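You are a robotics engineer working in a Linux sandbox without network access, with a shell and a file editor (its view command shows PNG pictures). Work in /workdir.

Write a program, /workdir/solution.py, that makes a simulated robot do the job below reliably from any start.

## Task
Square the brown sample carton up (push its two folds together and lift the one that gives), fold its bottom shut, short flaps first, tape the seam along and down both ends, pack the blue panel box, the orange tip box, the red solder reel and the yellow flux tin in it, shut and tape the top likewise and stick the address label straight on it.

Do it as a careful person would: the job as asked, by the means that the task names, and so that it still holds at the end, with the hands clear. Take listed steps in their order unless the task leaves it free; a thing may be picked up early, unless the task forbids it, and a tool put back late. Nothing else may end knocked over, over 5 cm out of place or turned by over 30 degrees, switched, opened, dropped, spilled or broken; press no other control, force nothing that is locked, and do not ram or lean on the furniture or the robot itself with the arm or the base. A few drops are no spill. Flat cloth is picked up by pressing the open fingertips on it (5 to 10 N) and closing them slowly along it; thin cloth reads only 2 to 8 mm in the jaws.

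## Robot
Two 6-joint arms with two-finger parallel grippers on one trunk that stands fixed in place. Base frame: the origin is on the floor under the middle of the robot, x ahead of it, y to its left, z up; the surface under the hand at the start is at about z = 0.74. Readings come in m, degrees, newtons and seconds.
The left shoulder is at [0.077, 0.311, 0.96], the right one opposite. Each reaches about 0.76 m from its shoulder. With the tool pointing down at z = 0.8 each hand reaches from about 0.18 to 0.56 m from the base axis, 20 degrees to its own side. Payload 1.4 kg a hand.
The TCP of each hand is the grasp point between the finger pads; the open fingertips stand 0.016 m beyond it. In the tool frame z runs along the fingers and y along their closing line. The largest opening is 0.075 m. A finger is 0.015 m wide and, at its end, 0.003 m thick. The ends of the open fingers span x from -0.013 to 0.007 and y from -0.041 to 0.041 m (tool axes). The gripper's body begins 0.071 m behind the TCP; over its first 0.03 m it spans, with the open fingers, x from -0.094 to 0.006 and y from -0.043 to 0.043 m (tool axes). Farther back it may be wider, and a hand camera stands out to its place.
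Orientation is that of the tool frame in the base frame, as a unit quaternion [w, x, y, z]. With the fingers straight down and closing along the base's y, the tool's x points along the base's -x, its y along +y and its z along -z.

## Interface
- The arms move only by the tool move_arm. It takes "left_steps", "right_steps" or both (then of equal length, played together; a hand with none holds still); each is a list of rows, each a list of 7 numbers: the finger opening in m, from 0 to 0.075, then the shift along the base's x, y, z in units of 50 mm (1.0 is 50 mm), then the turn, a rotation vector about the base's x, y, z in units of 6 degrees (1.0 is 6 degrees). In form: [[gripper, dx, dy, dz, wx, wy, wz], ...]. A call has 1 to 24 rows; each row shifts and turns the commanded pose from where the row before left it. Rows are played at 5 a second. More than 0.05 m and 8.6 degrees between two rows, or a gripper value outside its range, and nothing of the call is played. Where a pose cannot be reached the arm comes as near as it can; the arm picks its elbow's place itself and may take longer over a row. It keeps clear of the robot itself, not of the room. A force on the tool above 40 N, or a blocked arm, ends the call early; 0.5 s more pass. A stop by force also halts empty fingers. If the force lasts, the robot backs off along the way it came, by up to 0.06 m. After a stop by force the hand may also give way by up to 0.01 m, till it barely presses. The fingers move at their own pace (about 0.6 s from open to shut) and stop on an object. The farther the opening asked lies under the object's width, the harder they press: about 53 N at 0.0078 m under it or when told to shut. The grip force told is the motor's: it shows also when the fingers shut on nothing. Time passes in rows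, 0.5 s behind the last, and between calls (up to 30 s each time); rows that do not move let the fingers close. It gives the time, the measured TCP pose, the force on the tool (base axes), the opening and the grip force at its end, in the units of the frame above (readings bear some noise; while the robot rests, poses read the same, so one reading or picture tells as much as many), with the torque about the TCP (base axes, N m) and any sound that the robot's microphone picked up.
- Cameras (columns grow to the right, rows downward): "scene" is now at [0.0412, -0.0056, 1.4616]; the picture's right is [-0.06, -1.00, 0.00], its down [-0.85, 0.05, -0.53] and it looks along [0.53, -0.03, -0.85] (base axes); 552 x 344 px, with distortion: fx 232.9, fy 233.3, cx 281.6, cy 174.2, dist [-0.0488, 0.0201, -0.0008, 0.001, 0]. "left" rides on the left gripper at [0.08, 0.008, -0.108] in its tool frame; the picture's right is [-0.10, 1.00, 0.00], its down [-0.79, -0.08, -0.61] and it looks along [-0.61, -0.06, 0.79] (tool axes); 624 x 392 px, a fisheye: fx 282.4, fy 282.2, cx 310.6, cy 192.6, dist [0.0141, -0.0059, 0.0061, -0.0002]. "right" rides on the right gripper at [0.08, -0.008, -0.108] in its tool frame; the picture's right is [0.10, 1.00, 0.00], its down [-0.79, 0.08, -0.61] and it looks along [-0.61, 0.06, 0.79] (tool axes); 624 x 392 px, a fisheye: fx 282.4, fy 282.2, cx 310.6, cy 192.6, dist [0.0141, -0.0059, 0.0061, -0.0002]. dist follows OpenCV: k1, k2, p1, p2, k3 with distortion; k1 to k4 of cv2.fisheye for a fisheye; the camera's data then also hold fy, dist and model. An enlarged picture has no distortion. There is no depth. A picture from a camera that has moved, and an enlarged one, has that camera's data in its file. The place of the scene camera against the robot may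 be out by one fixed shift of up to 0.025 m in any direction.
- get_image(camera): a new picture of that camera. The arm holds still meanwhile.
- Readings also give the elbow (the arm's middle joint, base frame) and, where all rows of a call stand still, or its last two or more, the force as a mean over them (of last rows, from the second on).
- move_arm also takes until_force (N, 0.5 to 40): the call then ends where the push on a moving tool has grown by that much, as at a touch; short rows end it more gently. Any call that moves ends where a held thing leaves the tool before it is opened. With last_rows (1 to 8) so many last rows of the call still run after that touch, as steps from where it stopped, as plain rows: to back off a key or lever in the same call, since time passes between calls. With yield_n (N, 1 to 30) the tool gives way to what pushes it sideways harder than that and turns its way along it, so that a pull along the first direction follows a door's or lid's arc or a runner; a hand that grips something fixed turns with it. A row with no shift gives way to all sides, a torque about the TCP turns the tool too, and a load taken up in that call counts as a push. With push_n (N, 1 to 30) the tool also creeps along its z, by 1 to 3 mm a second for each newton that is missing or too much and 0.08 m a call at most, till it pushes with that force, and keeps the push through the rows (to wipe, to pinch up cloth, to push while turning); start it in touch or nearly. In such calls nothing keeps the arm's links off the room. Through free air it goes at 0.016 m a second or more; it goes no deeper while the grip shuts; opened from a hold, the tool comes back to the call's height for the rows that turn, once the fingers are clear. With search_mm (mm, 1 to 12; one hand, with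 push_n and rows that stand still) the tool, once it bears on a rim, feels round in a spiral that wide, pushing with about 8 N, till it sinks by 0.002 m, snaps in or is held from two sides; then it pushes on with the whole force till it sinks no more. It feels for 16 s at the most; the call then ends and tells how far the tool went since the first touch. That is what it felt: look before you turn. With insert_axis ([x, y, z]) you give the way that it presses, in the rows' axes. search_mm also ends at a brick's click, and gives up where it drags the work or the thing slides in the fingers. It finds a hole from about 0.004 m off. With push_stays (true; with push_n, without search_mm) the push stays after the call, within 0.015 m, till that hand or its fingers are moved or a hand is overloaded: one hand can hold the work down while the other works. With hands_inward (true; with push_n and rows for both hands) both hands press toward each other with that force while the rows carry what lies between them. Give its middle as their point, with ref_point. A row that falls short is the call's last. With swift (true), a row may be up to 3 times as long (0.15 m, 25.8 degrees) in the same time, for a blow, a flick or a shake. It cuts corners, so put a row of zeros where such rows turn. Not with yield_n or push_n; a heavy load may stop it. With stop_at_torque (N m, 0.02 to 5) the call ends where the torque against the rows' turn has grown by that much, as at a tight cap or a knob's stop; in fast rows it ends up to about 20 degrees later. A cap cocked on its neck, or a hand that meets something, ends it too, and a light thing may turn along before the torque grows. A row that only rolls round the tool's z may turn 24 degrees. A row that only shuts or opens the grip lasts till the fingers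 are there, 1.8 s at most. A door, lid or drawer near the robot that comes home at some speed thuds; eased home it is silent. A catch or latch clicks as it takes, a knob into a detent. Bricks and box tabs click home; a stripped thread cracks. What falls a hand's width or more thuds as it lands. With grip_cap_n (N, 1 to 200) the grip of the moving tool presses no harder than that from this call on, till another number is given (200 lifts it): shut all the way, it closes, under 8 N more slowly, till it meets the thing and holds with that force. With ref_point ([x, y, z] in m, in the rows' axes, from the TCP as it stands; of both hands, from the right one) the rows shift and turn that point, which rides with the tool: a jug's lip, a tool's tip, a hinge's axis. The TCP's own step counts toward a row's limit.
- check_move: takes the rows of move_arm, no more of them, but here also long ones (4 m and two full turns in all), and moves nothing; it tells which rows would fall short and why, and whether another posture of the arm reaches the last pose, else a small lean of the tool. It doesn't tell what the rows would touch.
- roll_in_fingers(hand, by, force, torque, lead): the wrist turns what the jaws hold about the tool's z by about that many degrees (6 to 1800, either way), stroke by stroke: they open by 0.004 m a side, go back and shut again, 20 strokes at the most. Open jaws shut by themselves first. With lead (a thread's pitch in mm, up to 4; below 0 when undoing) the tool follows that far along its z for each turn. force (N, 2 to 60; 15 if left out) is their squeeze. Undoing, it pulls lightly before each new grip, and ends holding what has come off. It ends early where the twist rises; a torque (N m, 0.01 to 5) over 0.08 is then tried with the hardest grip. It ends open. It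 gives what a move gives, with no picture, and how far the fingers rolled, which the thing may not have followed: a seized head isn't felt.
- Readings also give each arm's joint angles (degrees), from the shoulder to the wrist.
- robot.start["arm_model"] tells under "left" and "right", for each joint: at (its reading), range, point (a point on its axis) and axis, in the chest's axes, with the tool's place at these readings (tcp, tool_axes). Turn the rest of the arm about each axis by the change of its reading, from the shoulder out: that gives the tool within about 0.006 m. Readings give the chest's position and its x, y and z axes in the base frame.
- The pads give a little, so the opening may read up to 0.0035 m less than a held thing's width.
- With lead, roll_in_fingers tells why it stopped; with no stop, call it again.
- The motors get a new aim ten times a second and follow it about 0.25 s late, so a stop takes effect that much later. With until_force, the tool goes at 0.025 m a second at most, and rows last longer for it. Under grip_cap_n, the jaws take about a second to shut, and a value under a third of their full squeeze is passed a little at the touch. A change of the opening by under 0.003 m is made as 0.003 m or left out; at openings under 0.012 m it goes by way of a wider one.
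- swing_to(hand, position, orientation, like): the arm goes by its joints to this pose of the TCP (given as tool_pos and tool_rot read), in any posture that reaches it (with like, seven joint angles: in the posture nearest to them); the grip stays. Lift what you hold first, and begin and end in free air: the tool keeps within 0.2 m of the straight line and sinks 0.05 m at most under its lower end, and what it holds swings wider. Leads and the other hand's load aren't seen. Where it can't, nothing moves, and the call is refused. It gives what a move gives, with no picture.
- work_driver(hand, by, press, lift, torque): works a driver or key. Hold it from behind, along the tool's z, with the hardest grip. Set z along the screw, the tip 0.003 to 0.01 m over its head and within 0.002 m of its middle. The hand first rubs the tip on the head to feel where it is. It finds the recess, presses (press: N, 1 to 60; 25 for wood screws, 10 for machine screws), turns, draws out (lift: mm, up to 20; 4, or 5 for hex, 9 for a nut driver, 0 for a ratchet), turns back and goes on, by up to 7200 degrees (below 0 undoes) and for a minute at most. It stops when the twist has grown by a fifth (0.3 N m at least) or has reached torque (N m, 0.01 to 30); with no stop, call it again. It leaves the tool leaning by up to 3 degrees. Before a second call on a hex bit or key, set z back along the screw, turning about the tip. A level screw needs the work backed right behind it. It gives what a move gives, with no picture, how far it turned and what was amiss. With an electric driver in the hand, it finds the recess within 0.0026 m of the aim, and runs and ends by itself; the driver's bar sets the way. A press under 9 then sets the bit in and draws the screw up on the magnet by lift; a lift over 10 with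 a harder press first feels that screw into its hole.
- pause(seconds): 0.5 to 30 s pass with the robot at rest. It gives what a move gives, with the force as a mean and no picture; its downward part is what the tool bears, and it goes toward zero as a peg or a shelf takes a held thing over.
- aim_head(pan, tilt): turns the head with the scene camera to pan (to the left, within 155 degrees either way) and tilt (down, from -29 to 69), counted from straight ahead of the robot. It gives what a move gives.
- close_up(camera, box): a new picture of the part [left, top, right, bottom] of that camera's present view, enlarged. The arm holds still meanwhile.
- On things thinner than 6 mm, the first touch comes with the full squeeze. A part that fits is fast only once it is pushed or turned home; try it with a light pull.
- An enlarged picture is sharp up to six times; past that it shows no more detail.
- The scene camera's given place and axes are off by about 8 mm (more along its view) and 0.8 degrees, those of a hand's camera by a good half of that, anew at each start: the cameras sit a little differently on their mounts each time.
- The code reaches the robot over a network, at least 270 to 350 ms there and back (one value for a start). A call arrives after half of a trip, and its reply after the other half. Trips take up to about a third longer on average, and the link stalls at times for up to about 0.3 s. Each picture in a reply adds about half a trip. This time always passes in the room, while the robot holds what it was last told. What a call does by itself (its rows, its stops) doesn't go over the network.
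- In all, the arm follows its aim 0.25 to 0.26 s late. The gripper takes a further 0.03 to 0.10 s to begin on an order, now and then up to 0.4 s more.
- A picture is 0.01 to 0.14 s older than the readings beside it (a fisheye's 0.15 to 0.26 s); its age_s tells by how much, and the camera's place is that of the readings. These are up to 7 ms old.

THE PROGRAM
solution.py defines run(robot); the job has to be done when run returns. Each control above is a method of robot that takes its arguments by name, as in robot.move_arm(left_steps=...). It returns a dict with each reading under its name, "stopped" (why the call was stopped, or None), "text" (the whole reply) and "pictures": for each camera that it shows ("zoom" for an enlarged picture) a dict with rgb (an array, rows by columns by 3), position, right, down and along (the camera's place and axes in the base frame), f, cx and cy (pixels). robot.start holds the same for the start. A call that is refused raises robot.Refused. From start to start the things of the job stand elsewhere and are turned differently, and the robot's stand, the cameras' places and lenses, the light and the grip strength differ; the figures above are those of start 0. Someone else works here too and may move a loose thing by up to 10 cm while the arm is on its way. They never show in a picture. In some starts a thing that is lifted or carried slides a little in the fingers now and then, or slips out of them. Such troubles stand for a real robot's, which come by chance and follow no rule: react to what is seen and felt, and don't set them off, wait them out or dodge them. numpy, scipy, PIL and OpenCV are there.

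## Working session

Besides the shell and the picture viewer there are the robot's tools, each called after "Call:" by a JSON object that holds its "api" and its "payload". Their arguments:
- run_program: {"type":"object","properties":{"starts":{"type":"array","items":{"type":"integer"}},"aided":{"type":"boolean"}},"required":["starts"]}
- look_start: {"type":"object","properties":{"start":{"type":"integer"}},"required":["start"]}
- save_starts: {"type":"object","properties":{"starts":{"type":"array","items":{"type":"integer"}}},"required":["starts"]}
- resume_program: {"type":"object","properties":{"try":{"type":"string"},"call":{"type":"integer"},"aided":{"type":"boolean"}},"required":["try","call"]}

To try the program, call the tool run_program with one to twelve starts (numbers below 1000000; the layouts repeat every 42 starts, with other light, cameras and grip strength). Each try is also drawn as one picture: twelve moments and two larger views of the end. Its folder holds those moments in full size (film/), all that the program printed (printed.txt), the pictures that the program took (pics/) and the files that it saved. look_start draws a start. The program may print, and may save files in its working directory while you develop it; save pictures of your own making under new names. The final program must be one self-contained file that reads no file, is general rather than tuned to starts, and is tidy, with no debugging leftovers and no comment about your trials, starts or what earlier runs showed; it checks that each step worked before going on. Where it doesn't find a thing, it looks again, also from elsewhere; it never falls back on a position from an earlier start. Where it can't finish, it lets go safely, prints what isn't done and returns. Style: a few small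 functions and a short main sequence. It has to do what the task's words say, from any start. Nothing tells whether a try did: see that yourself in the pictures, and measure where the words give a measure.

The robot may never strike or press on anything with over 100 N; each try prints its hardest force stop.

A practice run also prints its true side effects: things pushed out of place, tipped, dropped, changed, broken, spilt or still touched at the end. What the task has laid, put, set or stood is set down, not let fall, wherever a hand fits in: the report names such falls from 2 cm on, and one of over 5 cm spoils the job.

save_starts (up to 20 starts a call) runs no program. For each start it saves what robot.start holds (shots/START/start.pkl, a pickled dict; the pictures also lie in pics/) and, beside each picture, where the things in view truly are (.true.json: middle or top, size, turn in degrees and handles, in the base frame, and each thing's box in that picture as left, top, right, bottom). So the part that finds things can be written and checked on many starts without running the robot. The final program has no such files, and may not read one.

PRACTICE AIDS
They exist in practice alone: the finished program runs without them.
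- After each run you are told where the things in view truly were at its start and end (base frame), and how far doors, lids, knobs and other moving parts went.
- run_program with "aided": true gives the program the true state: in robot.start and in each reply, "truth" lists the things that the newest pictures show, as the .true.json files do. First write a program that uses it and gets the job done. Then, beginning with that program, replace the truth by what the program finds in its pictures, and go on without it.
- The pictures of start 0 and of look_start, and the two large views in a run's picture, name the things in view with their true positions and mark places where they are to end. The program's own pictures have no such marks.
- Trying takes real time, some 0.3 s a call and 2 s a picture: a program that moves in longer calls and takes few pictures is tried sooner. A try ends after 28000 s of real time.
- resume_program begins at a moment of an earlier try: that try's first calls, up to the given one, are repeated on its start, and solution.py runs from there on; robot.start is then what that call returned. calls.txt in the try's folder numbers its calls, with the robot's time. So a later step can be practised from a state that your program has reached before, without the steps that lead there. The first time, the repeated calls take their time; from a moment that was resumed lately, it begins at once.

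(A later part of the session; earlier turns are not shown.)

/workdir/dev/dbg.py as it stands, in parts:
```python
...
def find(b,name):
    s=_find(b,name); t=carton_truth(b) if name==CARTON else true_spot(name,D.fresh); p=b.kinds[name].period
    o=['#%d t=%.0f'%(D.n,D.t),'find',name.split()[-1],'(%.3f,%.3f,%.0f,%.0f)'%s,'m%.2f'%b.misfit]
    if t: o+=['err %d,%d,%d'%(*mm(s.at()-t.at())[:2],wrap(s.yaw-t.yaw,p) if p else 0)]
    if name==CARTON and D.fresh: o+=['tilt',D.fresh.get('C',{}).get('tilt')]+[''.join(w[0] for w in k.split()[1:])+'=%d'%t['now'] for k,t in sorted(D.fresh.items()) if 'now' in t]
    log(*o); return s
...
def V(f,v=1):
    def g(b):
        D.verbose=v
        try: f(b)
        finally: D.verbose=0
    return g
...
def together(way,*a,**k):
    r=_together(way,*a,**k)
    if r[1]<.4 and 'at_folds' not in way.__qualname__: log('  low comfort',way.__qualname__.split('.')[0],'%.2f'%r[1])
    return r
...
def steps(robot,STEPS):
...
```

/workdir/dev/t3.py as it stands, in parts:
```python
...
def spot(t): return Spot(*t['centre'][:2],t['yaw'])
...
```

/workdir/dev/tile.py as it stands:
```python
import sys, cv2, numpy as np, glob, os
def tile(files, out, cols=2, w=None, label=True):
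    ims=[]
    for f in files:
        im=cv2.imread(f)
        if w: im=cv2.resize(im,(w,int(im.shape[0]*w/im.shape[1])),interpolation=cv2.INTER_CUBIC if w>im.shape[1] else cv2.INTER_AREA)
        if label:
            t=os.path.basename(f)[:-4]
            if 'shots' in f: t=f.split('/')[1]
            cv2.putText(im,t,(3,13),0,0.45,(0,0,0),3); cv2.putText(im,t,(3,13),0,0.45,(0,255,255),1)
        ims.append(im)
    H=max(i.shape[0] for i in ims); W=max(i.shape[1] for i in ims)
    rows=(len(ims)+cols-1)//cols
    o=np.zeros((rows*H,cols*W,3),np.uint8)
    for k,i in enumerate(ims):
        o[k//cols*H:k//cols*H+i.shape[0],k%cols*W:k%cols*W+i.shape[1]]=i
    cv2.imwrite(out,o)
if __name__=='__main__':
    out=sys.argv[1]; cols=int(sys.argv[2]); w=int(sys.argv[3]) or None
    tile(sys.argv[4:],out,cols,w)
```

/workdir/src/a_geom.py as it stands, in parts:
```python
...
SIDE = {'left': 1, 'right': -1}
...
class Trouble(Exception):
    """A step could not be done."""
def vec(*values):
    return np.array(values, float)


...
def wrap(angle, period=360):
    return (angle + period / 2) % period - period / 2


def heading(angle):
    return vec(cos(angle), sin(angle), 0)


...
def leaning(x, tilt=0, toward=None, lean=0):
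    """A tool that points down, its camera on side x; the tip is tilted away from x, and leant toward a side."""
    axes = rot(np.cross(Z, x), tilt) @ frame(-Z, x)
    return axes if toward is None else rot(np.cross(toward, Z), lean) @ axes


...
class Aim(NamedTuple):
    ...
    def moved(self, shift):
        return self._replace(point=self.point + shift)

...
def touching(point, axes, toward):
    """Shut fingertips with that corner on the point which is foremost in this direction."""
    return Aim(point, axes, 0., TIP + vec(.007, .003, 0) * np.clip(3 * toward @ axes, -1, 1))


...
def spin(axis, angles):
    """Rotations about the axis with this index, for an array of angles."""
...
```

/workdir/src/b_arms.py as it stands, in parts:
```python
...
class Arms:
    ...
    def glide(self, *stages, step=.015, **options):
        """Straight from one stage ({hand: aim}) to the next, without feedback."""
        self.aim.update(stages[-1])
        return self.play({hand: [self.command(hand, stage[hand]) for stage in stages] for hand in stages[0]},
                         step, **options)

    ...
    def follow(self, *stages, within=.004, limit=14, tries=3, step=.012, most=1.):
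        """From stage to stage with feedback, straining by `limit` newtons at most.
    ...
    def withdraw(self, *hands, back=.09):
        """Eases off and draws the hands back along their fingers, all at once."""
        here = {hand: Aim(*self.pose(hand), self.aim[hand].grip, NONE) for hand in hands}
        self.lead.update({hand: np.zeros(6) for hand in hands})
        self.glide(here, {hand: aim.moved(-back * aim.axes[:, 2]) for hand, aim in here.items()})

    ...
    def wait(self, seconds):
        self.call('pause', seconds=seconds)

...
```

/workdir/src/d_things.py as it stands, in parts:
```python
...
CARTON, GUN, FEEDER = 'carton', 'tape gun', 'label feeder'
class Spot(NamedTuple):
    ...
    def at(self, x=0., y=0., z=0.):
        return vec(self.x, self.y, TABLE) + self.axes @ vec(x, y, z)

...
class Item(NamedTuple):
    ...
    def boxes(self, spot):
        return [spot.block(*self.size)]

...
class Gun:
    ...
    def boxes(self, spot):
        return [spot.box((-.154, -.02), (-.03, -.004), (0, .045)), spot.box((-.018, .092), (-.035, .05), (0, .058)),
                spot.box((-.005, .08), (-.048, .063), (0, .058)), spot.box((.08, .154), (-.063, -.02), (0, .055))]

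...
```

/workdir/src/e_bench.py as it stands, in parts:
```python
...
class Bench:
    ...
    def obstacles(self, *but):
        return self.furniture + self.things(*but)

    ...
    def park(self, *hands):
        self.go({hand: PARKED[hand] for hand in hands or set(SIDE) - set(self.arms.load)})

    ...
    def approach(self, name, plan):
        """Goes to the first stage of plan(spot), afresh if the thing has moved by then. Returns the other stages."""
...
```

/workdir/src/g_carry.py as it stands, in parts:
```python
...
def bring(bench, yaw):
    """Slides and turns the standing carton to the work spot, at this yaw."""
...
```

View /workdir/view/t.png

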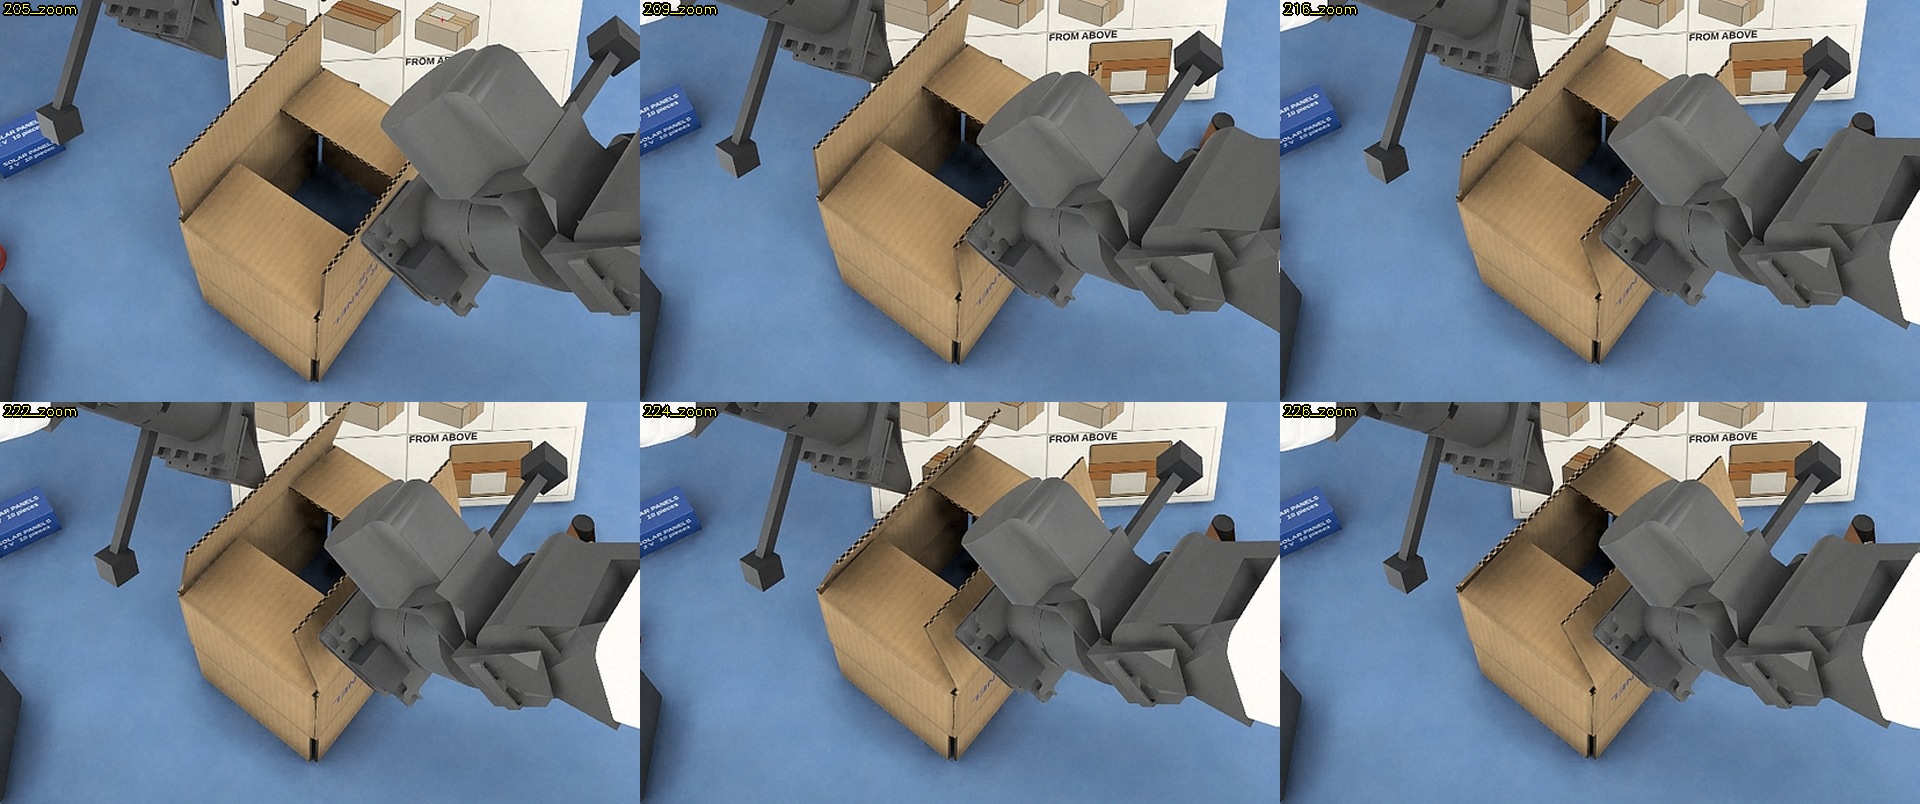

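```bash
cd /workdir && cp src/h_flaps.py dev/old_h_flaps.py && cat > dev/x4.py <<'EOF'
def fold2(bench, half, most, radii=(.056,.05), ff=0):
    def plan(spot):
        def way(hand, turn):
            side = spot._replace(yaw=90 * SIDE[hand] + wrap(spot.yaw, 90))

            def aim(angle, off=0.):
                axes = leaning(heading(side.yaw + SIDE[hand] * turn), min(42, 168 - angle))
                flap = side.axes @ spin(1, -angle)
                point = side.at(half, 0, bench.kinds[CARTON].rim) + flap @ vec(.002 + off, 0, np.interp(angle, (15, 75), radii))
                return touching(point, axes, -flap[:, 0])
            return [aim(0, .025).moved(.05 * Z), aim(0, .025), *map(aim, angles),
                    *(aim(angle, .004) for angle in (75, 55, 35)), aim(35, .004).moved(.09 * Z)]
        return together(way, bench.obstacles(CARTON), (0, 12, 24))[0]
    angles = np.linspace(0, most, 10); back=4
    stages = bench.approach(CARTON, plan)
    if bench.arms.follow(*stages[:-back], within=.006, tries=4, limit=15, most=.03):
        bench.arms.wait(15)
        bench.arms.glide(*stages[-back:], step=.012)
    else: bench.arms.withdraw(*SIDE)
    bench.spots[CARTON] = bench.spots[CARTON]._replace(bend=50)
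    bench.find(CARTON)
def run(robot):
    steps(robot,[('short',0),('turn',lambda b: bring(b,0)),('long',V(lambda b: fold2(b,.0765,90),2))])
EOF
dev/res "077_start8:short 077_start6:short 077_start1:short" dev/x4.py
```

```text
runs/077_start8 short call 158
runs/077_start6 short call 137
runs/077_start1 short call 174
15:46:26
```

Call:
{"api": "resume_program", "payload": {"try": "077_start8", "call": 158, "aided": true}}

```text
start 8: the program ran to its end; ended at 469 s after 60 calls; force stops 0; side effects: none; picture: runs/081_start8/film.png
truly, at the start (base frame, m): blue panel box middle [0.54, 0.332, 0.759], turned -57.0 degrees; brown sample carton inside top [0.267, 0.156, 0.818], turned -106.0 degrees; orange tip box middle [0.258, -0.423, 0.752], turned -114.0 degrees; red solder reel middle [0.389, 0.353, 0.756], turned -101.0 degrees; yellow flux tin middle [0.466, -0.479, 0.755], turned 55.0 degrees; address label middle [0.235, 0.345, 0.815], turned -88.0 degrees; brown sample carton left wall middle [0.317, 0.178, 0.748], turned to 2.0 degrees (shut 90.0, open 0.0); red tape gun middle [0.319, -0.256, 0.769], turned 10.0 degrees; label feeder middle [0.268, 0.346, 0.777], turned -88.0 degrees; brown sample carton left bottom flap middle [0.237, 0.201, 0.748], turned to 0.0 degrees (shut 90.0, open 0.0); brown sample carton left top flap middle [0.396, 0.156, 0.748], turned to 0.0 degrees (shut 90.0, open 0.0); brown sample carton front bottom flap middle [0.224, 0.168, 0.742], turned to 0.0 degrees (shut 90.0, open 0.0); brown sample carton front top flap middle [0.39, 0.121, 0.742], turned to 0.0 degrees (shut 90.0, open 0.0); brown sample carton back wall middle [0.266, 0.0, 0.751], turned to 178.0 degrees (shut 90.0,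 open 0.0); brown sample carton back bottom flap middle [0.183, 0.024, 0.751], turned to 0.0 degrees (shut 90.0, open 0.0); brown sample carton back top flap middle [0.349, -0.023, 0.751], turned to 0.0 degrees (shut 90.0, open 0.0)
truly, at the end (base frame, m): brown sample carton middle [0.371, -0.098, 0.864], turned -7.0 degrees; blue panel box middle [0.54, 0.332, 0.759], turned -57.0 degrees; brown sample carton inside top [0.38, -0.022, 0.906], turned -7.0 degrees; orange tip box middle [0.258, -0.423, 0.752], turned -114.0 degrees; red solder reel middle [0.389, 0.353, 0.756], turned -101.0 degrees; yellow flux tin middle [0.466, -0.479, 0.755], turned 55.0 degrees; address label middle [0.235, 0.345, 0.815], turned -88.0 degrees; brown sample carton front bottom flap middle [0.374, -0.068, 0.935], turned to 53.0 degrees (shut 90.0, open 0.0); brown sample carton back bottom flap middle [0.386, 0.024, 0.936], turned to 51.9 degrees (shut 90.0, open 0.0); brown sample carton left bottom flap middle [0.307, -0.012, 0.91], turned to 87.2 degrees (shut 90.0, open 0.0); brown sample carton right bottom flap middle [0.454, -0.031, 0.91], turned to 87.2 degrees (shut 90.0, open 0.0); brown sample carton back wall middle [0.39, 0.054, 0.864], turned to 90.1 degrees (shut 90.0, open 0.0); brown sample carton left wall middle [0.27, -0.007, 0.864], turned to 89.9 degrees (shut 90.0, open 0.0); brown sample carton right wall middle [0.491, -0.036, 0.864], turned to 89.9 degrees (shut 90.0, open 0.0); brown sample carton front top flap middle [0.371, -0.098, 0.778], turned to 0.8 degrees (shut 90.0, open 0.0); brown sample carton back top flap middle [0.39, 0.054, 0.778], turned to 0.4 degrees (shut 90.0, open 0.0)
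truly, parts that move: brown sample carton left wall turns from 90 (shut) to 0 (open) degrees: 2 at the start, 2 to 135 on the way, 89.9 at the end; brown sample carton left bottom flap turns from 90 (shut) to 0 (open) degrees: 0 at the start, 0 to 136.9 on the way, 87.2 at the end; brown sample carton left top flap turns from 90 (shut) to 0 (open) degrees: 0 at the start, 0 to 3.7 on the way, 1.1 at the end; brown sample carton front bottom flap turns from 90 (shut) to 0 (open) degrees: 0 at the start, 0 to 90.3 on the way, 53 at the end; brown sample carton front top flap turns from 90 (shut) to 0 (open) degrees: 0 at the start, -0.4 to 1.5 on the way, 0.8 at the end; brown sample carton back wall turns from 90 (shut) to 0 (open) degrees: 178 at the start, 45 to 178 on the way, 90.1 at the end; brown sample carton back bottom flap turns from 90 (shut) to 0 (open) degrees: 0 at the start, -1.1 to 88.5 on the way, 51.9 at the end; brown sample carton back top flap turns from 90 (shut) to 0 (open) degrees: 0 at the start, 0 to 1.5 on the way, 0.4 at the end
```

```bash
cd /workdir && dev/lg 081 - 80
```

```text
runs/081_start8
 low comfort pinched 0.27
#161 t=371 find carton (0.380,-0.016,-87,1) m0.02 err 1,1,0 tilt 90 lbf=82 lw=88 rbf=83
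#166 t=386 find carton (0.391,-0.023,-31,1) m0.09 err 4,-1,1 tilt 90 lbf=82 lw=87 rbf=83
#169 t=395 find carton (0.391,-0.024,-32,1) m0.09 err 4,-1,1 tilt 90 lbf=82 lw=87 rbf=83
#173 t=406 find carton (0.391,-0.020,-7,0) m0.08 err 4,0,0 tilt 90 lbf=82 lw=87 rbf=83
== turn call 173 t=406
#176 t=417 find carton (0.391,-0.020,-7,0) m0.08 err 4,0,0 tilt 90 lbf=82 lw=87 rbf=83
#178 L [0 -1 0] [1 0 1] w0 R [0 4 0] [1 -1 1] w0 [374 -96] -8.0 90 lbf=82 lw=87 rbf=83
#180 L [-2 2 -2] [2 1 0] w0 R [-2 -2 -2] [-2 -1 0] w0 [374 -96] -8.0 90 lbf=82 lw=87 rbf=83
#182 L [2 7 -4] [1 3 0] w0 R [-1 -7 -4] [-3 -4 -1] w0 [375 -96] -8.0 90 bbf=4 fbf=5 lbf=82 lw=87 rbf=83
#184 L [4 5 -2] [-4 5 -2] w0 R [0 -5 -4] [-1 -3 0] w0 [376 -96] -8.0 90 bbf=6 fbf=6 lbf=82 lw=88 rbf=83
#186 L [2 3 -1] [1 3 1] w0 R [-1 -3 -2] [-4 -4 -1] w0 [376 -96] -8.0 90 bbf=8 fbf=8 lbf=82 lw=88 rbf=83
#188 L [3 8 1] [0 6 2] w0 R [0 -8 -1] [-4 -6 0] w0 [377 -96] -8.0 90 bbf=13 fbf=13 lbf=83 lw=88 rbf=83
#190 L [3 5 0] [-1 6 1] w0 R [2 -5 1] [-1 -7 3] w0 [378 -96] -8.0 90 bbf=15 fbf=15 lbf=83 lw=89 rbf=83
#192 L [3 1 4] [-1 8 2] w0 R [1 -1 5] [2 -7 3] w0 [378 -96] -8.0 90 bbf=26 fbf=27 lbf=83 lw=89 rbf=83
#194 L [2 -2 -1] [-4 8 0] w0 R [1 2 0] [-3 -8 1] w0 [378 -96] -8.0 90 bbf=42 fbf=41 lbf=86 lw=89 rbf=86
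#196 L [1 1 2] [2 7 3] w0 R [1 -1 -1] [-4 -10 0] w0 [378 -96] -8.0 90 bbf=47 fbf=48 lbf=86 lw=89 rbf=86
#198 L [0 -2 2] [1 6 3] w0 R [1 1 2] [-1 -7 3] w0 [378 -96] -8.0 90 bbf=58 fbf=56 lbf=87 lw=89 rbf=87
#200 L [0 1 7] [-3 13 4] w0 R [0 -3 7] [-2 -11 5] w0 [378 -96] -8.0 90 bbf=59 fbf=58 lbf=87 lw=89 rbf=87
#202 L [0 2 5] [-1 12 5] w0 R [0 0 5] [0 -14 6] w0 [378 -95] -8.0 90 bbf=61 fbf=61 lbf=87 lw=89 rbf=87
#204 L [1 4 5] [-1 15 7] w0 R [0 -2 5] [-2 -15 7] w0 [378 -95] -8.0 90 bbf=68 fbf=70 lbf=88 lw=89 rbf=88
#206 L [1 5 0] [-1 18 6] w0 R [1 -3 0] [-6 -21 4] w0 [378 -95] -8.0 90 bbf=73 fbf=75 lbf=88 lw=89 rbf=88
#208 L [2 6 0] [2 22 8] w0 R [2 -5 0] [0 -21 6] w0 [378 -95] -8.0 90 bbf=84 fbf=85 lbf=89 lw=89 rbf=89
#210 L [2 8 -3] [4 23 7] w0 R [1 -6 -4] [-3 -23 5] w0 [378 -95] -8.0 90 bbf=88 fbf=90 lbf=89 lw=89 rbf=89
#212 L [2 8 -4] [0 27 5] w0 R [1 -6 -4] [-4 -25 5] w0 [378 -96] -8.0 90 bbf=88 fbf=90 lbf=90 lw=89 rbf=90
#214 L [2 8 -3] [-2 30 4] w0 R [1 -6 -4] [0 -27 5] w0 [378 -96] -8.0 90 bbf=88 fbf=90 lbf=90 lw=89 rbf=90
#217 L [-16 -29 -8] [-3 10 -2] w0 R [-6 25 -9] [-4 -11 -3] w0 [371 -98] -7.0 90 bbf=51 fbf=53 lbf=87 lw=89 rbf=87
#218 t=468 find carton (0.383,-0.022,-7,72) m0.02 err 3,0,0 tilt 90 bbf=51 fbf=53 lbf=87 lw=89 rbf=87
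== long call 218 t=468
real 97 sim 468 calls 218
```

```bash
cd /workdir && ls runs/081_start8/pics/*zoom.png | tail -22 | tr '\n' ' '; python3 dev/tile.py view/t.png 3 640 $(ls runs/081_start8/pics/*zoom.png | tail -13 | sed -n '1p;3p;5p;7p;11p;13p')
```

```text
runs/081_start8/pics/213_zoom.png runs/081_start8/pics/215_zoom.png runs/081_start8/pics/217_zoom.png runs/081_start8/pics/219_zoom.png runs/081_start8/pics/221_zoom.png runs/081_start8/pics/223_zoom.png runs/081_start8/pics/225_zoom.png runs/081_start8/pics/227_zoom.png runs/081_start8/pics/229_zoom.png runs/081_start8/pics/231_zoom.png runs/081_start8/pics/234_zoom.png runs/081_start8/pics/236_zoom.png runs/081_start8/pics/238_zoom.png runs/081_start8/pics/240_zoom.png runs/081_start8/pics/242_zoom.png runs/081_start8/pics/244_zoom.png runs/081_start8/pics/246_zoom.png runs/081_start8/pics/248_zoom.png runs/081_start8/pics/250_zoom.png runs/081_start8/pics/252_zoom.png runs/081_start8/pics/256_zoom.png runs/081_start8/pics/257_zoom.png 
```

View /workdir/view/t.png

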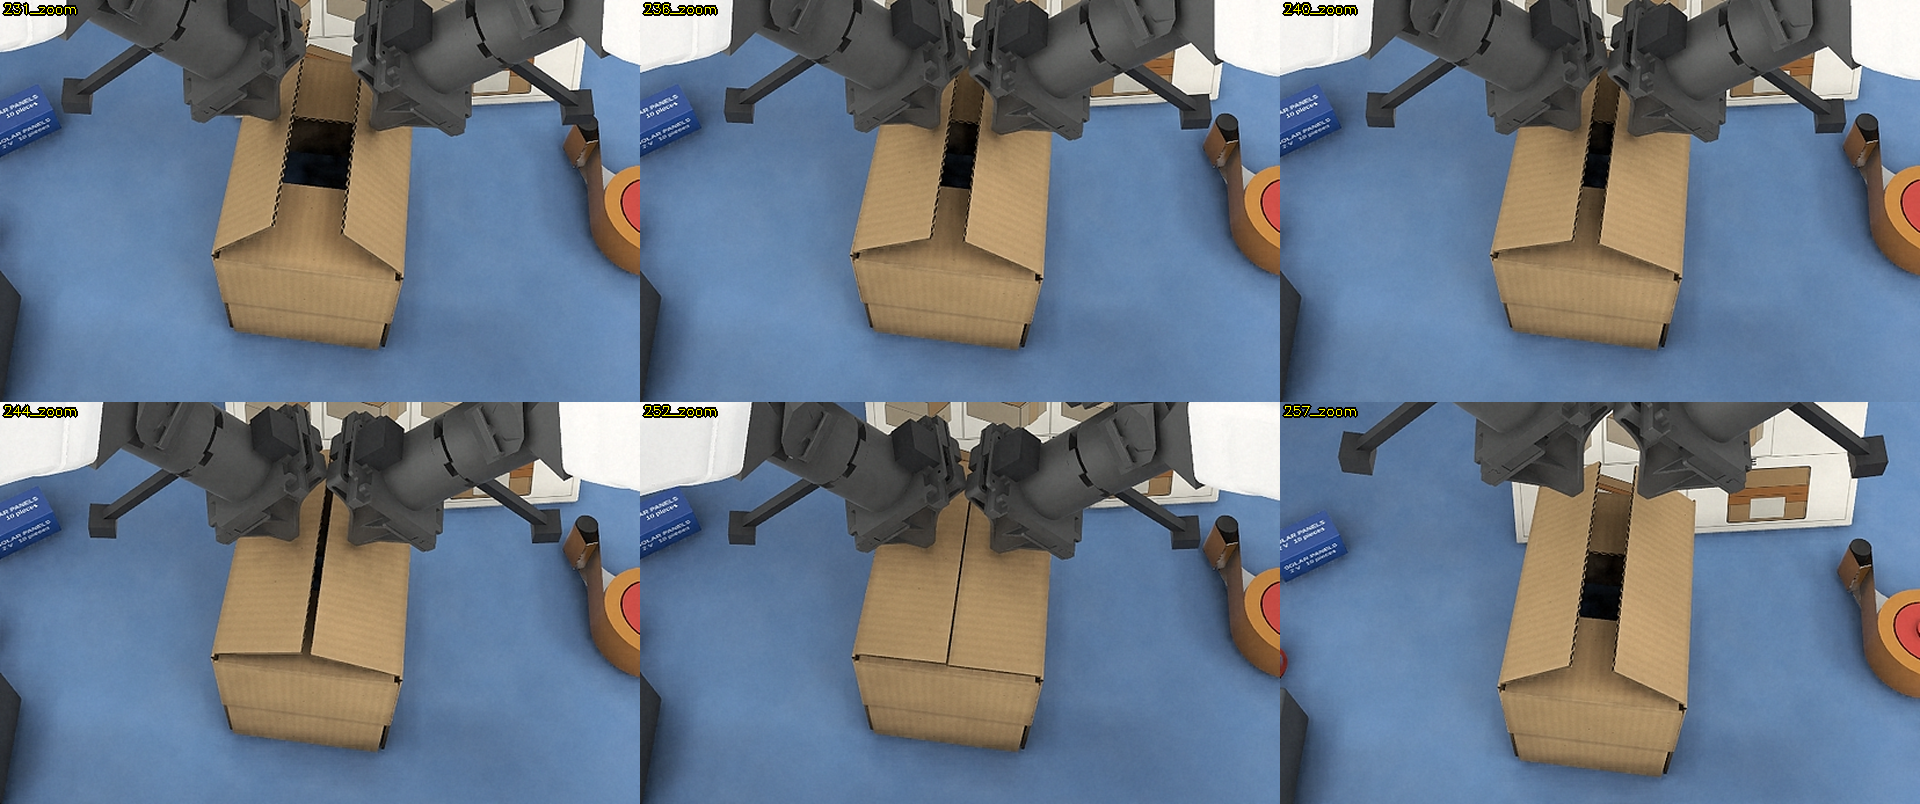

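```bash
cd /workdir && cat > src/h_flaps.py <<'EOF'


# ---------------------------------------------------------------- folding the flaps

def at_flap(bench, side, half, angle, axes, off=0.):
    """Shut fingertips that fold the flap on the +x side of this spot to the angle, or stand off it."""
    flap, radius = side.axes @ spin(1, -angle), np.interp(angle, (15, 75, 110), (.054, .05, .058))
    return touching(side.at(half, 0, bench.kinds[CARTON].rim) + flap @ vec(.002 + off, 0, radius), axes, -flap[:, 0])


def fold(bench, half, most, tilt):
    """Folds the two flaps that face the hands, both at once so that the carton stays put, till their creases have set."""
    def plan(spot):
        def way(hand, turn):
            side = spot._replace(yaw=90 * SIDE[hand] + wrap(spot.yaw, 90))

            def aim(angle, off=0.):
                axes = leaning(heading(side.yaw + SIDE[hand] * turn), min(42 + angle / 5, tilt, 168 - angle))
                return at_flap(bench, side, half, angle, axes, off)
            return [aim(0, .025).moved(.05 * Z), aim(0, .025), *map(aim, angles),
                    *(aim(part * most, .006) for part in (.8, .65, .45)), aim(.45 * most, .07)]
        return together(way, bench.obstacles(CARTON) + bench.kinds[CARTON].boxes(spot)[3:] * (most > 90), (0, 12, 24))[0]

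    arms, angles = bench.arms, np.linspace(0, most, most // 10 + 1)
    for _ in range(3):
        *folding, last, a, b, c, d = bench.approach(CARTON, plan)
        spot = bench.spots[CARTON]
        if arms.follow(*folding, within=.006, tries=4, limit=16, most=.03) and arms.follow(last, limit=16, most=.012):
            arms.wait(20)
            arms.glide(a, b, c, d, step=.012)
            return
        arms.withdraw(*SIDE)
        bench.find(CARTON)
    raise Trouble('the flaps do not fold')


def fold_short(bench):
    bring(bench, -90)
    fold(bench, .112, 150, 42)
    bench.kinds[CARTON] = bench.kinds[CARTON]._replace(pair='long')
    bench.spots[CARTON] = bench.spots[CARTON]._replace(bend=0)
    bench.find(CARTON)


def fold_long(bench):
    bring(bench, 0)
    fold(bench, .0765, 90, 54)
    bench.spots[CARTON] = bench.spots[CARTON]._replace(bend=52)
    bench.park()
    bench.find(CARTON)
EOF
cat > dev/x4.py <<'EOF'
def run(robot):
    steps(robot,[('stand',0),('short',V(fold_short,2)),('long',V(fold_long,2)),('turn',lambda b: bring(b,-40))])
EOF
dev/res "077_start8:stand 077_start6:stand 077_start1:stand" dev/x4.py
```

```text
runs/077_start8 stand call 131
runs/077_start6 stand call 109
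runs/077_start1 stand call 109
15:53:30
```

Call:
{"api": "resume_program", "payload": {"try": "077_start1", "call": 109, "aided": true}}

```text
start 1: the program ran to its end; ended at 517 s after 143 calls; force stops 0; side effects: none; picture: runs/082_start1/film.png
truly, at the start (base frame, m): blue panel box middle [0.692, 0.183, 0.759], turned -10.0 degrees; brown sample carton inside top [0.463, 0.144, 0.818], turned -92.0 degrees; orange tip box middle [0.599, -0.431, 0.752], turned -138.0 degrees; red solder reel middle [0.619, 0.311, 0.756], turned 157.0 degrees; yellow flux tin middle [0.443, -0.392, 0.755], turned 170.0 degrees; address label middle [0.448, 0.335, 0.815], turned -90.0 degrees; brown sample carton back bottom flap middle [0.414, -0.005, 0.751], turned to 0.0 degrees (shut 90.0, open 0.0); brown sample carton back wall middle [0.501, -0.007, 0.751], turned to 178.0 degrees (shut 90.0, open 0.0); brown sample carton front bottom flap middle [0.419, 0.145, 0.742], turned to 0.0 degrees (shut 90.0, open 0.0); brown sample carton left bottom flap middle [0.424, 0.18, 0.748], turned to 0.0 degrees (shut 90.0, open 0.0); label feeder middle [0.481, 0.335, 0.777], turned -90.0 degrees; brown sample carton back top flap middle [0.587, -0.01, 0.751], turned to 0.0 degrees (shut 90.0, open 0.0); red tape gun middle [0.519, -0.256, 0.769], turned 10.0 degrees; brown sample carton left wall middle [0.506, 0.178, 0.748], turned to 2.0 degrees (shut 90.0, open 0.0); brown sample carton front top flap middle [0.592, 0.14, 0.742], turned to 0.0 degrees (shut 90.0, open 0.0)
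truly, at the end (base frame, m): brown sample carton middle [0.379, -0.08, 0.864], turned -37.0 degrees; blue panel box middle [0.692, 0.183, 0.759], turned -10.0 degrees; brown sample carton inside top [0.425, -0.018, 0.906], turned -37.0 degrees; orange tip box middle [0.599, -0.431, 0.752], turned -138.0 degrees; red solder reel middle [0.619, 0.311, 0.756], turned 157.0 degrees; yellow flux tin middle [0.443, -0.392, 0.755], turned 170.0 degrees; address label middle [0.448, 0.335, 0.815], turned -90.0 degrees; brown sample carton front bottom flap middle [0.385, -0.072, 0.949], turned to 14.2 degrees (shut 90.0, open 0.0); brown sample carton back bottom flap middle [0.464, 0.025, 0.945], turned to 30.4 degrees (shut 90.0, open 0.0); brown sample carton back wall middle [0.475, 0.04, 0.864], turned to 92.0 degrees (shut 90.0, open 0.0); brown sample carton left bottom flap middle [0.368, 0.023, 0.911], turned to 86.3 degrees (shut 90.0, open 0.0); brown sample carton right bottom flap middle [0.487, -0.063, 0.904], turned to 95.8 degrees (shut 90.0, open 0.0); brown sample carton front top flap middle [0.38, -0.08, 0.778], turned to 0.6 degrees (shut 90.0, open 0.0); brown sample carton back top flap middle [0.475, 0.04, 0.778], turned to 1.0 degrees (shut 90.0, open 0.0); brown sample carton right wall middle [0.517, -0.087, 0.864], turned to 88.0 degrees (shut 90.0, open 0.0); brown sample carton left wall middle [0.338, 0.047, 0.864], turned to 88.0 degrees (shut 90.0, open 0.0)
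truly, parts that move: brown sample carton back bottom flap turns from 90 (shut) to 0 (open) degrees: 0 at the start, -3.8 to 62.4 on the way, 30.4 at the end; brown sample carton back wall turns from 90 (shut) to 0 (open) degrees: 178 at the start, 45 to 178 on the way, 92 at the end; brown sample carton front bottom flap turns from 90 (shut) to 0 (open) degrees: 0 at the start, 0 to 30.1 on the way, 14.2 at the end; brown sample carton left bottom flap turns from 90 (shut) to 0 (open) degrees: 0 at the start, 0 to 141.9 on the way, 86.3 at the end; brown sample carton back top flap turns from 90 (shut) to 0 (open) degrees: 0 at the start, 0 to 3.7 on the way, 1 at the end; brown sample carton left wall turns from 90 (shut) to 0 (open) degrees: 2 at the start, 2 to 135 on the way, 88 at the end; brown sample carton front top flap turns from 90 (shut) to 0 (open) degrees: 0 at the start, -1.6 to 3.7 on the way, 0.6 at the end; brown sample carton left top flap turns from 90 (shut) to 0 (open) degrees: 0 at the start, 0 to 0.1 on the way, 0.1 at the end
```

```bash
cd /workdir && dev/lg 082 - 120
```

```text
runs/082_start1
#112 t=273 find carton (0.429,-0.021,-81,1) m0.03 err 2,2,0 tilt 90 lw=87
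#114 L [3 1 3] [0 0 0] w0 R [1 -1 0] [1 0 0] w0 [350 -32] -81.0 90 lw=87
#116 L [-2 0 -1] [0 0 1] w0 R [0 -2 0] [3 0 0] w0 [350 -32] -81.0 90 lw=87
#118 L [-1 3 -2] [-2 2 -1] w0 R [1 -5 -1] [3 -2 1] w0 [350 -31] -81.0 90 lbf=4 lw=87 rbf=3
#120 L [-1 8 -3] [-4 4 1] w0 R [4 -9 -2] [-4 -3 -1] w0 [350 -31] -81.0 90 lbf=8 lw=87 rbf=8
#122 L [1 5 -2] [-1 5 1] w0 R [2 -6 -1] [1 -5 1] w0 [350 -31] -81.0 90 lbf=11 lw=87 rbf=11
#124 L [0 3 -1] [-6 5 -1] w0 R [1 -4 0] [1 -5 1] w0 [350 -31] -81.0 90 lbf=13 lw=87 rbf=13
#126 L [0 0 4] [-2 6 2] w0 R [2 -2 2] [2 -4 2] w0 [350 -31] -81.0 90 lbf=23 lw=87 rbf=25
#128 L [0 -1 1] [-5 5 -1] w0 R [1 0 0] [1 -5 0] w0 [349 -30] -80.0 90 lbf=37 lw=88 rbf=37
#130 L [-1 1 -1] [-2 6 1] w0 R [1 -2 0] [1 -6 2] w0 [349 -29] -80.0 90 lbf=47 lw=88 rbf=45
#132 L [-2 4 -1] [-4 7 2] w0 R [1 -4 1] [-2 -6 2] w0 [349 -29] -80.0 90 lbf=54 lw=88 rbf=53
#134 L [-1 -1 1] [-4 5 1] w0 R [1 1 4] [2 -6 2] w0 [349 -26] -80.0 90 lbf=67 lw=88 rbf=63
#136 L [2 -7 5] [-4 5 1] w0 R [1 6 5] [0 -4 4] w0 [350 -25] -80.0 90 lbf=74 lw=88 rbf=75
#138 L [3 -8 3] [-4 4 1] w0 R [0 8 3] [5 -3 4] w0 [350 -25] -80.0 90 lbf=75 lw=88 rbf=78
#140 L [3 -7 4] [0 0 3] w0 R [0 8 3] [1 -3 3] w0 [350 -25] -80.0 90 lbf=75 lw=88 rbf=78
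#142 L [3 -7 3] [1 0 3] w0 R [0 7 2] [1 -2 4] w0 [349 -25] -80.0 90 lbf=75 lw=88 rbf=79
#144 L [2 -5 8] [-1 0 1] w0 R [1 5 2] [2 0 3] w0 [349 -25] -80.0 90 lbf=79 lw=88 rbf=89
#146 L [3 -3 4] [1 -1 3] w0 R [0 5 1] [3 0 4] w0 [349 -25] -80.0 90 lbf=82 lw=88 rbf=91
#148 L [1 -3 1] [-2 0 3] w0 R [-1 3 1] [1 0 2] w0 [348 -25] -80.0 90 lbf=84 lw=89 rbf=91
#150 L [-2 2 -1] [3 -1 3] w0 R [-5 2 1] [4 1 4] w0 [348 -25] -80.0 90 lbf=96 lw=89 rbf=103
#152 L [-3 3 -1] [-2 0 4] w0 R [-5 1 0] [1 1 3] w0 [348 -25] -80.0 90 lbf=105 lw=89 rbf=114
#154 L [-2 -1 -2] [0 0 3] w0 R [-5 2 -4] [-2 1 3] w0 [348 -25] -80.0 90 lbf=113 lw=89 rbf=127
#156 L [-2 1 -3] [0 -2 2] w0 R [-2 -1 -3] [-2 1 2] w0 [348 -25] -80.0 90 lbf=115 lw=89 rbf=129
#158 L [1 0 2] [0 0 2] w0 R [1 1 2] [0 3 2] w0 [348 -25] -80.0 90 lbf=120 lw=89 rbf=134
#160 L [-1 -1 0] [-1 -1 2] w0 R [0 0 -1] [-4 0 2] w0 [348 -25] -80.0 90 lbf=130 lw=89 rbf=148
#162 L [0 1 -2] [-2 0 1] w0 R [0 0 -1] [-4 0 0] w0 [348 -25] -80.0 90 lbf=141 lw=89 rbf=158
#165 L [-6 9 -16] [-3 1 -1] w0 R [-4 -13 -12] [3 1 1] w0 [347 -26] -81.0 90 lbf=86 lw=89 rbf=96
#166 t=348 find carton (0.427,-0.013,-80,4) m0.02 err 4,1,0 tilt 90 lbf=86 lw=89 rbf=96
== short call 166 t=348
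#170 t=362 find carton (0.426,-0.013,-81,2) m0.02 err 3,1,0 tilt 90 lbf=86 lw=89 rbf=96
#172 L [2 1 2] [-4 0 0] w0 R [0 -2 4] [0 -1 1] w0 [347 -26] -81.0 90 lbf=86 lw=89 rbf=96
#174 L [0 0 -1] [2 0 0] w0 R [1 0 0] [-2 0 1] w0 [347 -26] -81.0 90 lbf=86 lw=89 rbf=96
#177 L [1 0 -3] [1 0 0] w0 R [2 1 -5] [-5 1 0] w0 [381 -84] -35.0 90 lbf=86 lw=87 rbf=96
#178 t=378 find carton (0.430,-0.024,-34,0) m0.07 err 2,-1,0 tilt 90 lbf=86 lw=87 rbf=96
#181 t=391 find carton (0.430,-0.024,-34,0) m0.07 err 2,-1,0 tilt 90 lbf=86 lw=87 rbf=96
#183 L [2 1 -3] [2 -1 0] w0 R [-1 -1 2] [0 0 1] w0 [381 -84] -35.0 90 lbf=86 lw=87 rbf=96
#186 L [0 0 -2] [0 0 0] w0 R [0 -1 -5] [0 0 -1] w0 [414 -96] -5.0 90 lbf=86 lw=87 rbf=96
#187 t=403 find carton (0.424,-0.019,-5,1) m0.07 err -1,0,0 tilt 90 lbf=86 lw=87 rbf=96
#190 t=415 find carton (0.424,-0.019,-5,1) m0.07 err 0,0,0 tilt 90 lbf=86 lw=87 rbf=96
#192 L [4 0 0] [2 -1 1] w0 R [1 -3 0] [1 0 1] w0 [414 -96] -5.0 90 lbf=86 lw=87 rbf=96
#194 L [0 0 1] [0 1 -1] w0 R [0 -1 1] [-4 -2 0] w0 [414 -96] -5.0 90 lbf=86 lw=87 rbf=96
#196 L [1 5 -5] [2 1 0] w0 R [0 -7 -1] [3 -1 2] w0 [414 -96] -5.0 90 bbf=2 fbf=2 lbf=86 lw=87 rbf=96
#198 L [2 5 -3] [-2 2 -1] w0 R [1 -5 -4] [3 -1 1] w0 [415 -95] -5.0 90 bbf=3 fbf=3 lbf=86 lw=87 rbf=96
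#200 L [1 4 -2] [-1 4 0] w0 R [0 -4 -4] [1 -3 0] w0 [415 -95] -5.0 90 bbf=4 fbf=4 lbf=86 lw=87 rbf=96
#202 L [5 9 -1] [3 5 2] w0 R [0 -9 -3] [2 -4 2] w0 [416 -94] -5.0 90 bbf=9 fbf=7 lbf=86 lw=87 rbf=96
#204 L [3 7 0] [2 5 1] w0 R [0 -6 -2] [-5 -6 0] w0 [416 -94] -5.0 90 bbf=11 fbf=9 lbf=86 lw=87 rbf=96
#206 L [2 5 -1] [0 7 2] w0 R [1 -4 0] [4 -7 3] w0 [416 -94] -5.0 90 bbf=13 fbf=12 lbf=86 lw=87 rbf=96
#208 L [0 3 0] [2 7 1] w0 R [3 -3 5] [0 -8 3] w0 [418 -86] -3.0 90 bbf=34 fbf=14 lbf=86 lw=88 rbf=96
#210 L [-3 2 -3] [0 7 0] w0 R [1 0 0] [0 -8 3] w0 [419 -82] -2.0 90 bbf=39 fbf=15 lbf=86 lw=88 rbf=96
#212 L [-2 6 -4] [-1 9 1] w0 R [4 -2 4] [1 -9 3] w0 [419 -82] -2.0 90 bbf=48 fbf=24 lbf=86 lw=88 rbf=96
#214 L [-2 -7 3] [2 6 2] w0 R [4 1 2] [1 -7 3] w0 [419 -81] -2.0 90 bbf=53 btf=2 fbf=28 lbf=87 lw=88 rbf=96
#216 L [-3 -10 5] [2 6 2] w0 R [1 4 3] [0 -6 2] w0 [416 -77] -3.0 90 bbf=55 btf=2 fbf=27 lbf=87 lw=88 rbf=96
#218 L [-3 -9 5] [-4 4 0] w0 R [0 6 3] [0 -6 3] w0 [414 -75] -3.0 90 bbf=55 btf=2 fbf=27 lbf=87 lw=88 rbf=96
#220 L [-2 -1 1] [-2 5 3] w0 R [-1 3 5] [1 -7 4] w0 [414 -70] -4.0 90 bbf=62 btf=3 fbf=30 lbf=87 lw=88 rbf=96
#222 L [1 -8 6] [0 0 1] w0 R [-5 13 10] [0 0 2] w0 [412 -34] -4.0 90 bbf=32 fbf=14 lbf=86 lw=88 rbf=96
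#224 L [-4 -7 0] [-3 1 -1] w0 R [-14 9 -13] [0 1 0] w0 [412 -34] -4.0 90 bbf=32 fbf=14 lbf=86 lw=88 rbf=96
#226 L [-1 -2 -2] [0 0 -1] w0 R [-2 3 -7] [-1 0 -1] w0 [412 -34] -4.0 90 bbf=32 fbf=14 lbf=86 lw=88 rbf=96
#228 L [0 0 -1] [-1 0 0] w0 R [0 0 2] [-4 -1 -2] w0 [412 -34] -4.0 90 bbf=32 fbf=14 lbf=86 lw=88 rbf=96
#230 L [1 0 3] [4 0 0] w0 R [2 -1 5] [3 1 1] w0 [412 -34] -4.0 90 bbf=32 fbf=14 lbf=86 lw=88 rbf=96
#232 L [2 1 5] [-2 0 1] w0 R [-1 0 -1] [-4 -1 -1] w0 [412 -34] -4.0 90 bbf=33 fbf=14 lbf=86 lw=88 rbf=96
#234 L [4 -3 9] [-1 0 3] w0 R [1 -1 1] [-3 -1 0] w0 [412 -34] -4.0 90 bbf=38 fbf=14 lbf=86 lw=88 rbf=96
#236 L [4 -4 6] [1 -1 4] w0 R [0 0 -1] [0 0 0] w0 [412 -33] -4.0 90 bbf=40 btf=2 fbf=14 lbf=86 lw=88 rbf=96
#238 L [4 -3 5] [1 -2 4] w0 R [-1 0 -1] [0 -1 -1] w0 [412 -31] -4.0 91 bbf=42 btf=2 fbf=14 lbf=86 lw=88 rbf=96
#241 L [-10 6 -21] [-3 0 -2] w0 R [2 2 -4] [2 0 0] w0 [399 -14] -8.0 90 bbf=30 fbf=14 lbf=86 lw=88 rbf=95
#244 t=494 find carton (0.411,0.037,-4,90) m0.09 err 2,0,0 tilt 90 bbf=30 fbf=14 lbf=86 lw=88
== long call 244 t=494
#247 t=502 find carton (0.412,0.037,-4,90) m0.10 err 0,0,0 tilt 90 bbf=30 fbf=14 lbf=86 lw=88 rbf=95
#252 t=516 find carton (0.431,-0.021,-36,91) m0.07 err 3,-1,1 tilt 90 bbf=30 fbf=14 lbf=86 lw=88 rbf=95
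== turn call 252 t=516
real 187 sim 516 calls 252
```

```bash
cd /workdir && cat src/c_see.py | sed -n 1,125p; ls runs/082_start1/pics/*zoom.png | tail -3; python3 dev/tile.py view/t.png 3 640 $(ls runs/082_start1/pics/*zoom.png | tail -4 | sed -n '1p;2p;4p')
```

```text
# ---------------------------------------------------------------- seeing

# log(red / green) and log(blue / green), counted from the table's
HUES = {'table': (0, 0), 'blue': (-.12, .25), 'grey': (.23, -.25), 'card': (.45, -.59), 'tape': (.62, -.83),
        'orange': (.78, -.96), 'red': (1.1, -.36), 'pink': (.6, -.22), 'yellow': (.36, -1.3)}
COLOURS = [*HUES, 'dark', 'white']
FINGERS = np.array([(x, s * y, z) for s in (1, -1) for x, y, z in
                    ((.007, .003, .016), (-.008, .003, .016), (.007, .023, -.05), (-.07, .023, -.05))])


def logs(picture):
    return np.log(cv2.GaussianBlur(picture['rgb'].astype(np.float32), (0, 0), .8) + 8)


def table_colour(picture):
    """The commonest bluish colour."""
    light = logs(picture)
    blueness = light[..., 2] - light[..., 0]
    return np.median(light[blueness > .75 * np.percentile(blueness, 93)], 0)


class View:
    """A picture sorted into colours, with its camera corrected by `fix` (a shift and a turn)."""

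    def __init__(self, picture, table, fix=np.zeros(6)):
        self.picture = picture
        self.correct(fix)
        self.matrix = np.array([[picture['f'], 0, picture['cx']], [0, picture.get('fy', picture['f']), picture['cy']],
                                [0, 0, 1]])
        self.dist = vec(*picture.get('dist', np.zeros(5)))
        self.fisheye = picture.get('model') == 'fisheye'
        light = logs(picture) - table
        hue = light[..., (0, 2)] - light[..., 1:2]
        self.colour = np.argmin([((hue - centre) ** 2).sum(-1) for centre in HUES.values()], 0)
        grey = self.colour == COLOURS.index('grey')
        self.colour[grey & (light[..., 1] < -.05)] = COLOURS.index('dark')
        self.colour[grey & (light[..., 1] > .3)] = COLOURS.index('white')

    def correct(self, fix):
        self.origin = self.picture['position'] + fix[:3]
        self.axes = cv2.Rodrigues(fix[3:])[0] @ np.column_stack([self.picture[k] for k in ('right', 'down', 'along')])

    def project(self, points):
        local = (points - self.origin) @ self.axes
        flat = local[..., :2] / np.maximum(local[..., 2:], .01)
        radius, k = np.linalg.norm(flat, axis=-1, keepdims=True) + 1e-9, self.dist
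        if self.fisheye:
            flat = flat / radius * np.arctan(radius) * np.polyval([*k[::-1], 1], np.arctan(radius) ** 2)
        else:
            flat = flat * (1 + k[0] * radius ** 2 + k[1] * radius ** 4)
        return flat * np.diag(self.matrix)[:2] + self.matrix[:2, 2]

    def on_level(self, pixels, z):
        """Where the pixels' rays meet the height z."""
        undistort = cv2.fisheye.undistortPoints if self.fisheye else cv2.undistortPoints
        flat = undistort(np.reshape(pixels, (-1, 1, 2)).astype(float), self.matrix, self.dist)[:, 0]
        rays = np.c_[flat, np.ones(len(flat))] @ self.axes.T
        return self.origin + rays * (z - self.origin[2]) / rays[:, 2:]

    def has(self, colours):
        return np.isin(self.colour, [COLOURS.index(name) for name in colours.split()])

    def draw(self, solids):
        """The mask of convex solids, each given by its corners."""
        mask = np.zeros(self.colour.shape, np.uint8)
        for corners in solids:
            pixels = np.clip(self.project(corners) * 16, -1e6, 1e6).astype(np.int32)
            cv2.fillConvexPoly(mask, cv2.convexHull(pixels), 1, shift=4)
        return mask

    def share(self, solids, colours, outside=()):
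        """How much of the solids' outline has these colours."""
        mask = self.draw(solids) > self.draw(outside)
        return self.has(colours)[mask].mean() if mask.any() else 0.

    def misfit(self, looks, outside):
        """The bare table inside the outline and the thing's colours just around it, against its colours inside."""
        inside = self.draw([solid for _, solids in looks for solid in solids])
        around = cv2.dilate(inside, np.ones((int(inside.sum() ** .5 / 3) | 1,) * 2)) > inside | self.draw(outside)
        own = self.has(' '.join(colours for colours, _ in looks).replace('dark', ''))
        return (self.has('table')[inside > 0].sum() + own[around].sum()) / (own[inside > 0].sum() + 1)

    def blobs(self, colours, z, outside=()):
        """The patches of these colours as points at height z, the largest first."""
        mask = cv2.morphologyEx((self.has(colours) > self.draw(outside)).astype(np.uint8), cv2.MORPH_OPEN, np.ones((2, 2)))
        count, labels, stats, _ = cv2.connectedComponentsWithStats(mask)
        order = 1 + np.argsort(-stats[1:, cv2.CC_STAT_AREA])
        return [self.on_level(np.argwhere(labels == i)[:, ::-1], z) for i in order[:8] if stats[i, cv2.CC_STAT_AREA] > 8]

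    def fit(self, looks, guesses, moves, outside=()):
        """The values for which looks(values), a list of (colours, solids), covers its colours best."""
        other = np.where(self.has('table'), -1, -.2)
        worth = {colours: np.where(self.has(colours) > self.draw(outside), 1, other).astype(np.float32)
                 for colours, _ in looks(guesses[0])}

        def score(values):
            total, covered = 0., np.zeros(self.colour.shape, np.uint8)
            for colours, solids in looks(values):
                mask = cv2.subtract(self.draw(solids), covered)
                total += cv2.mean(worth[colours], mask)[0] * cv2.countNonZero(mask)
                covered |= mask
            return total

        def climb(values, sizes):
            best = score(values)
            for size in sizes:
                before = None
                while before != best:
                    before = best
                    for move in np.vstack([moves, -moves]) * size:
                        while (tried := score(values + move)) > best:
                            best, values = tried, values + move
            return values, best

        guesses = sorted((vec(*guess) for guess in guesses), key=score)[-4:]
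        return climb(max((climb(guess, (4, 2)) for guess in guesses), key=lambda found: found[1])[0], (1, .5, .25))[0]

    def fingertip(self, tcp, axes, reach):
        """The pixel of the shut fingers' tip, within `reach` of where it should be, and how well the wedge fits."""
        tip = tcp + axes @ TIP
        pixel = self.project(tip)
        scale = self.matrix[0, 0] / ((tip - self.origin) @ self.axes[:, 2])
        half, room = int(.022 * scale), int(reach * scale)
runs/082_start1/pics/283_zoom.png
runs/082_start1/pics/286_zoom.png
runs/082_start1/pics/292_zoom.png
```

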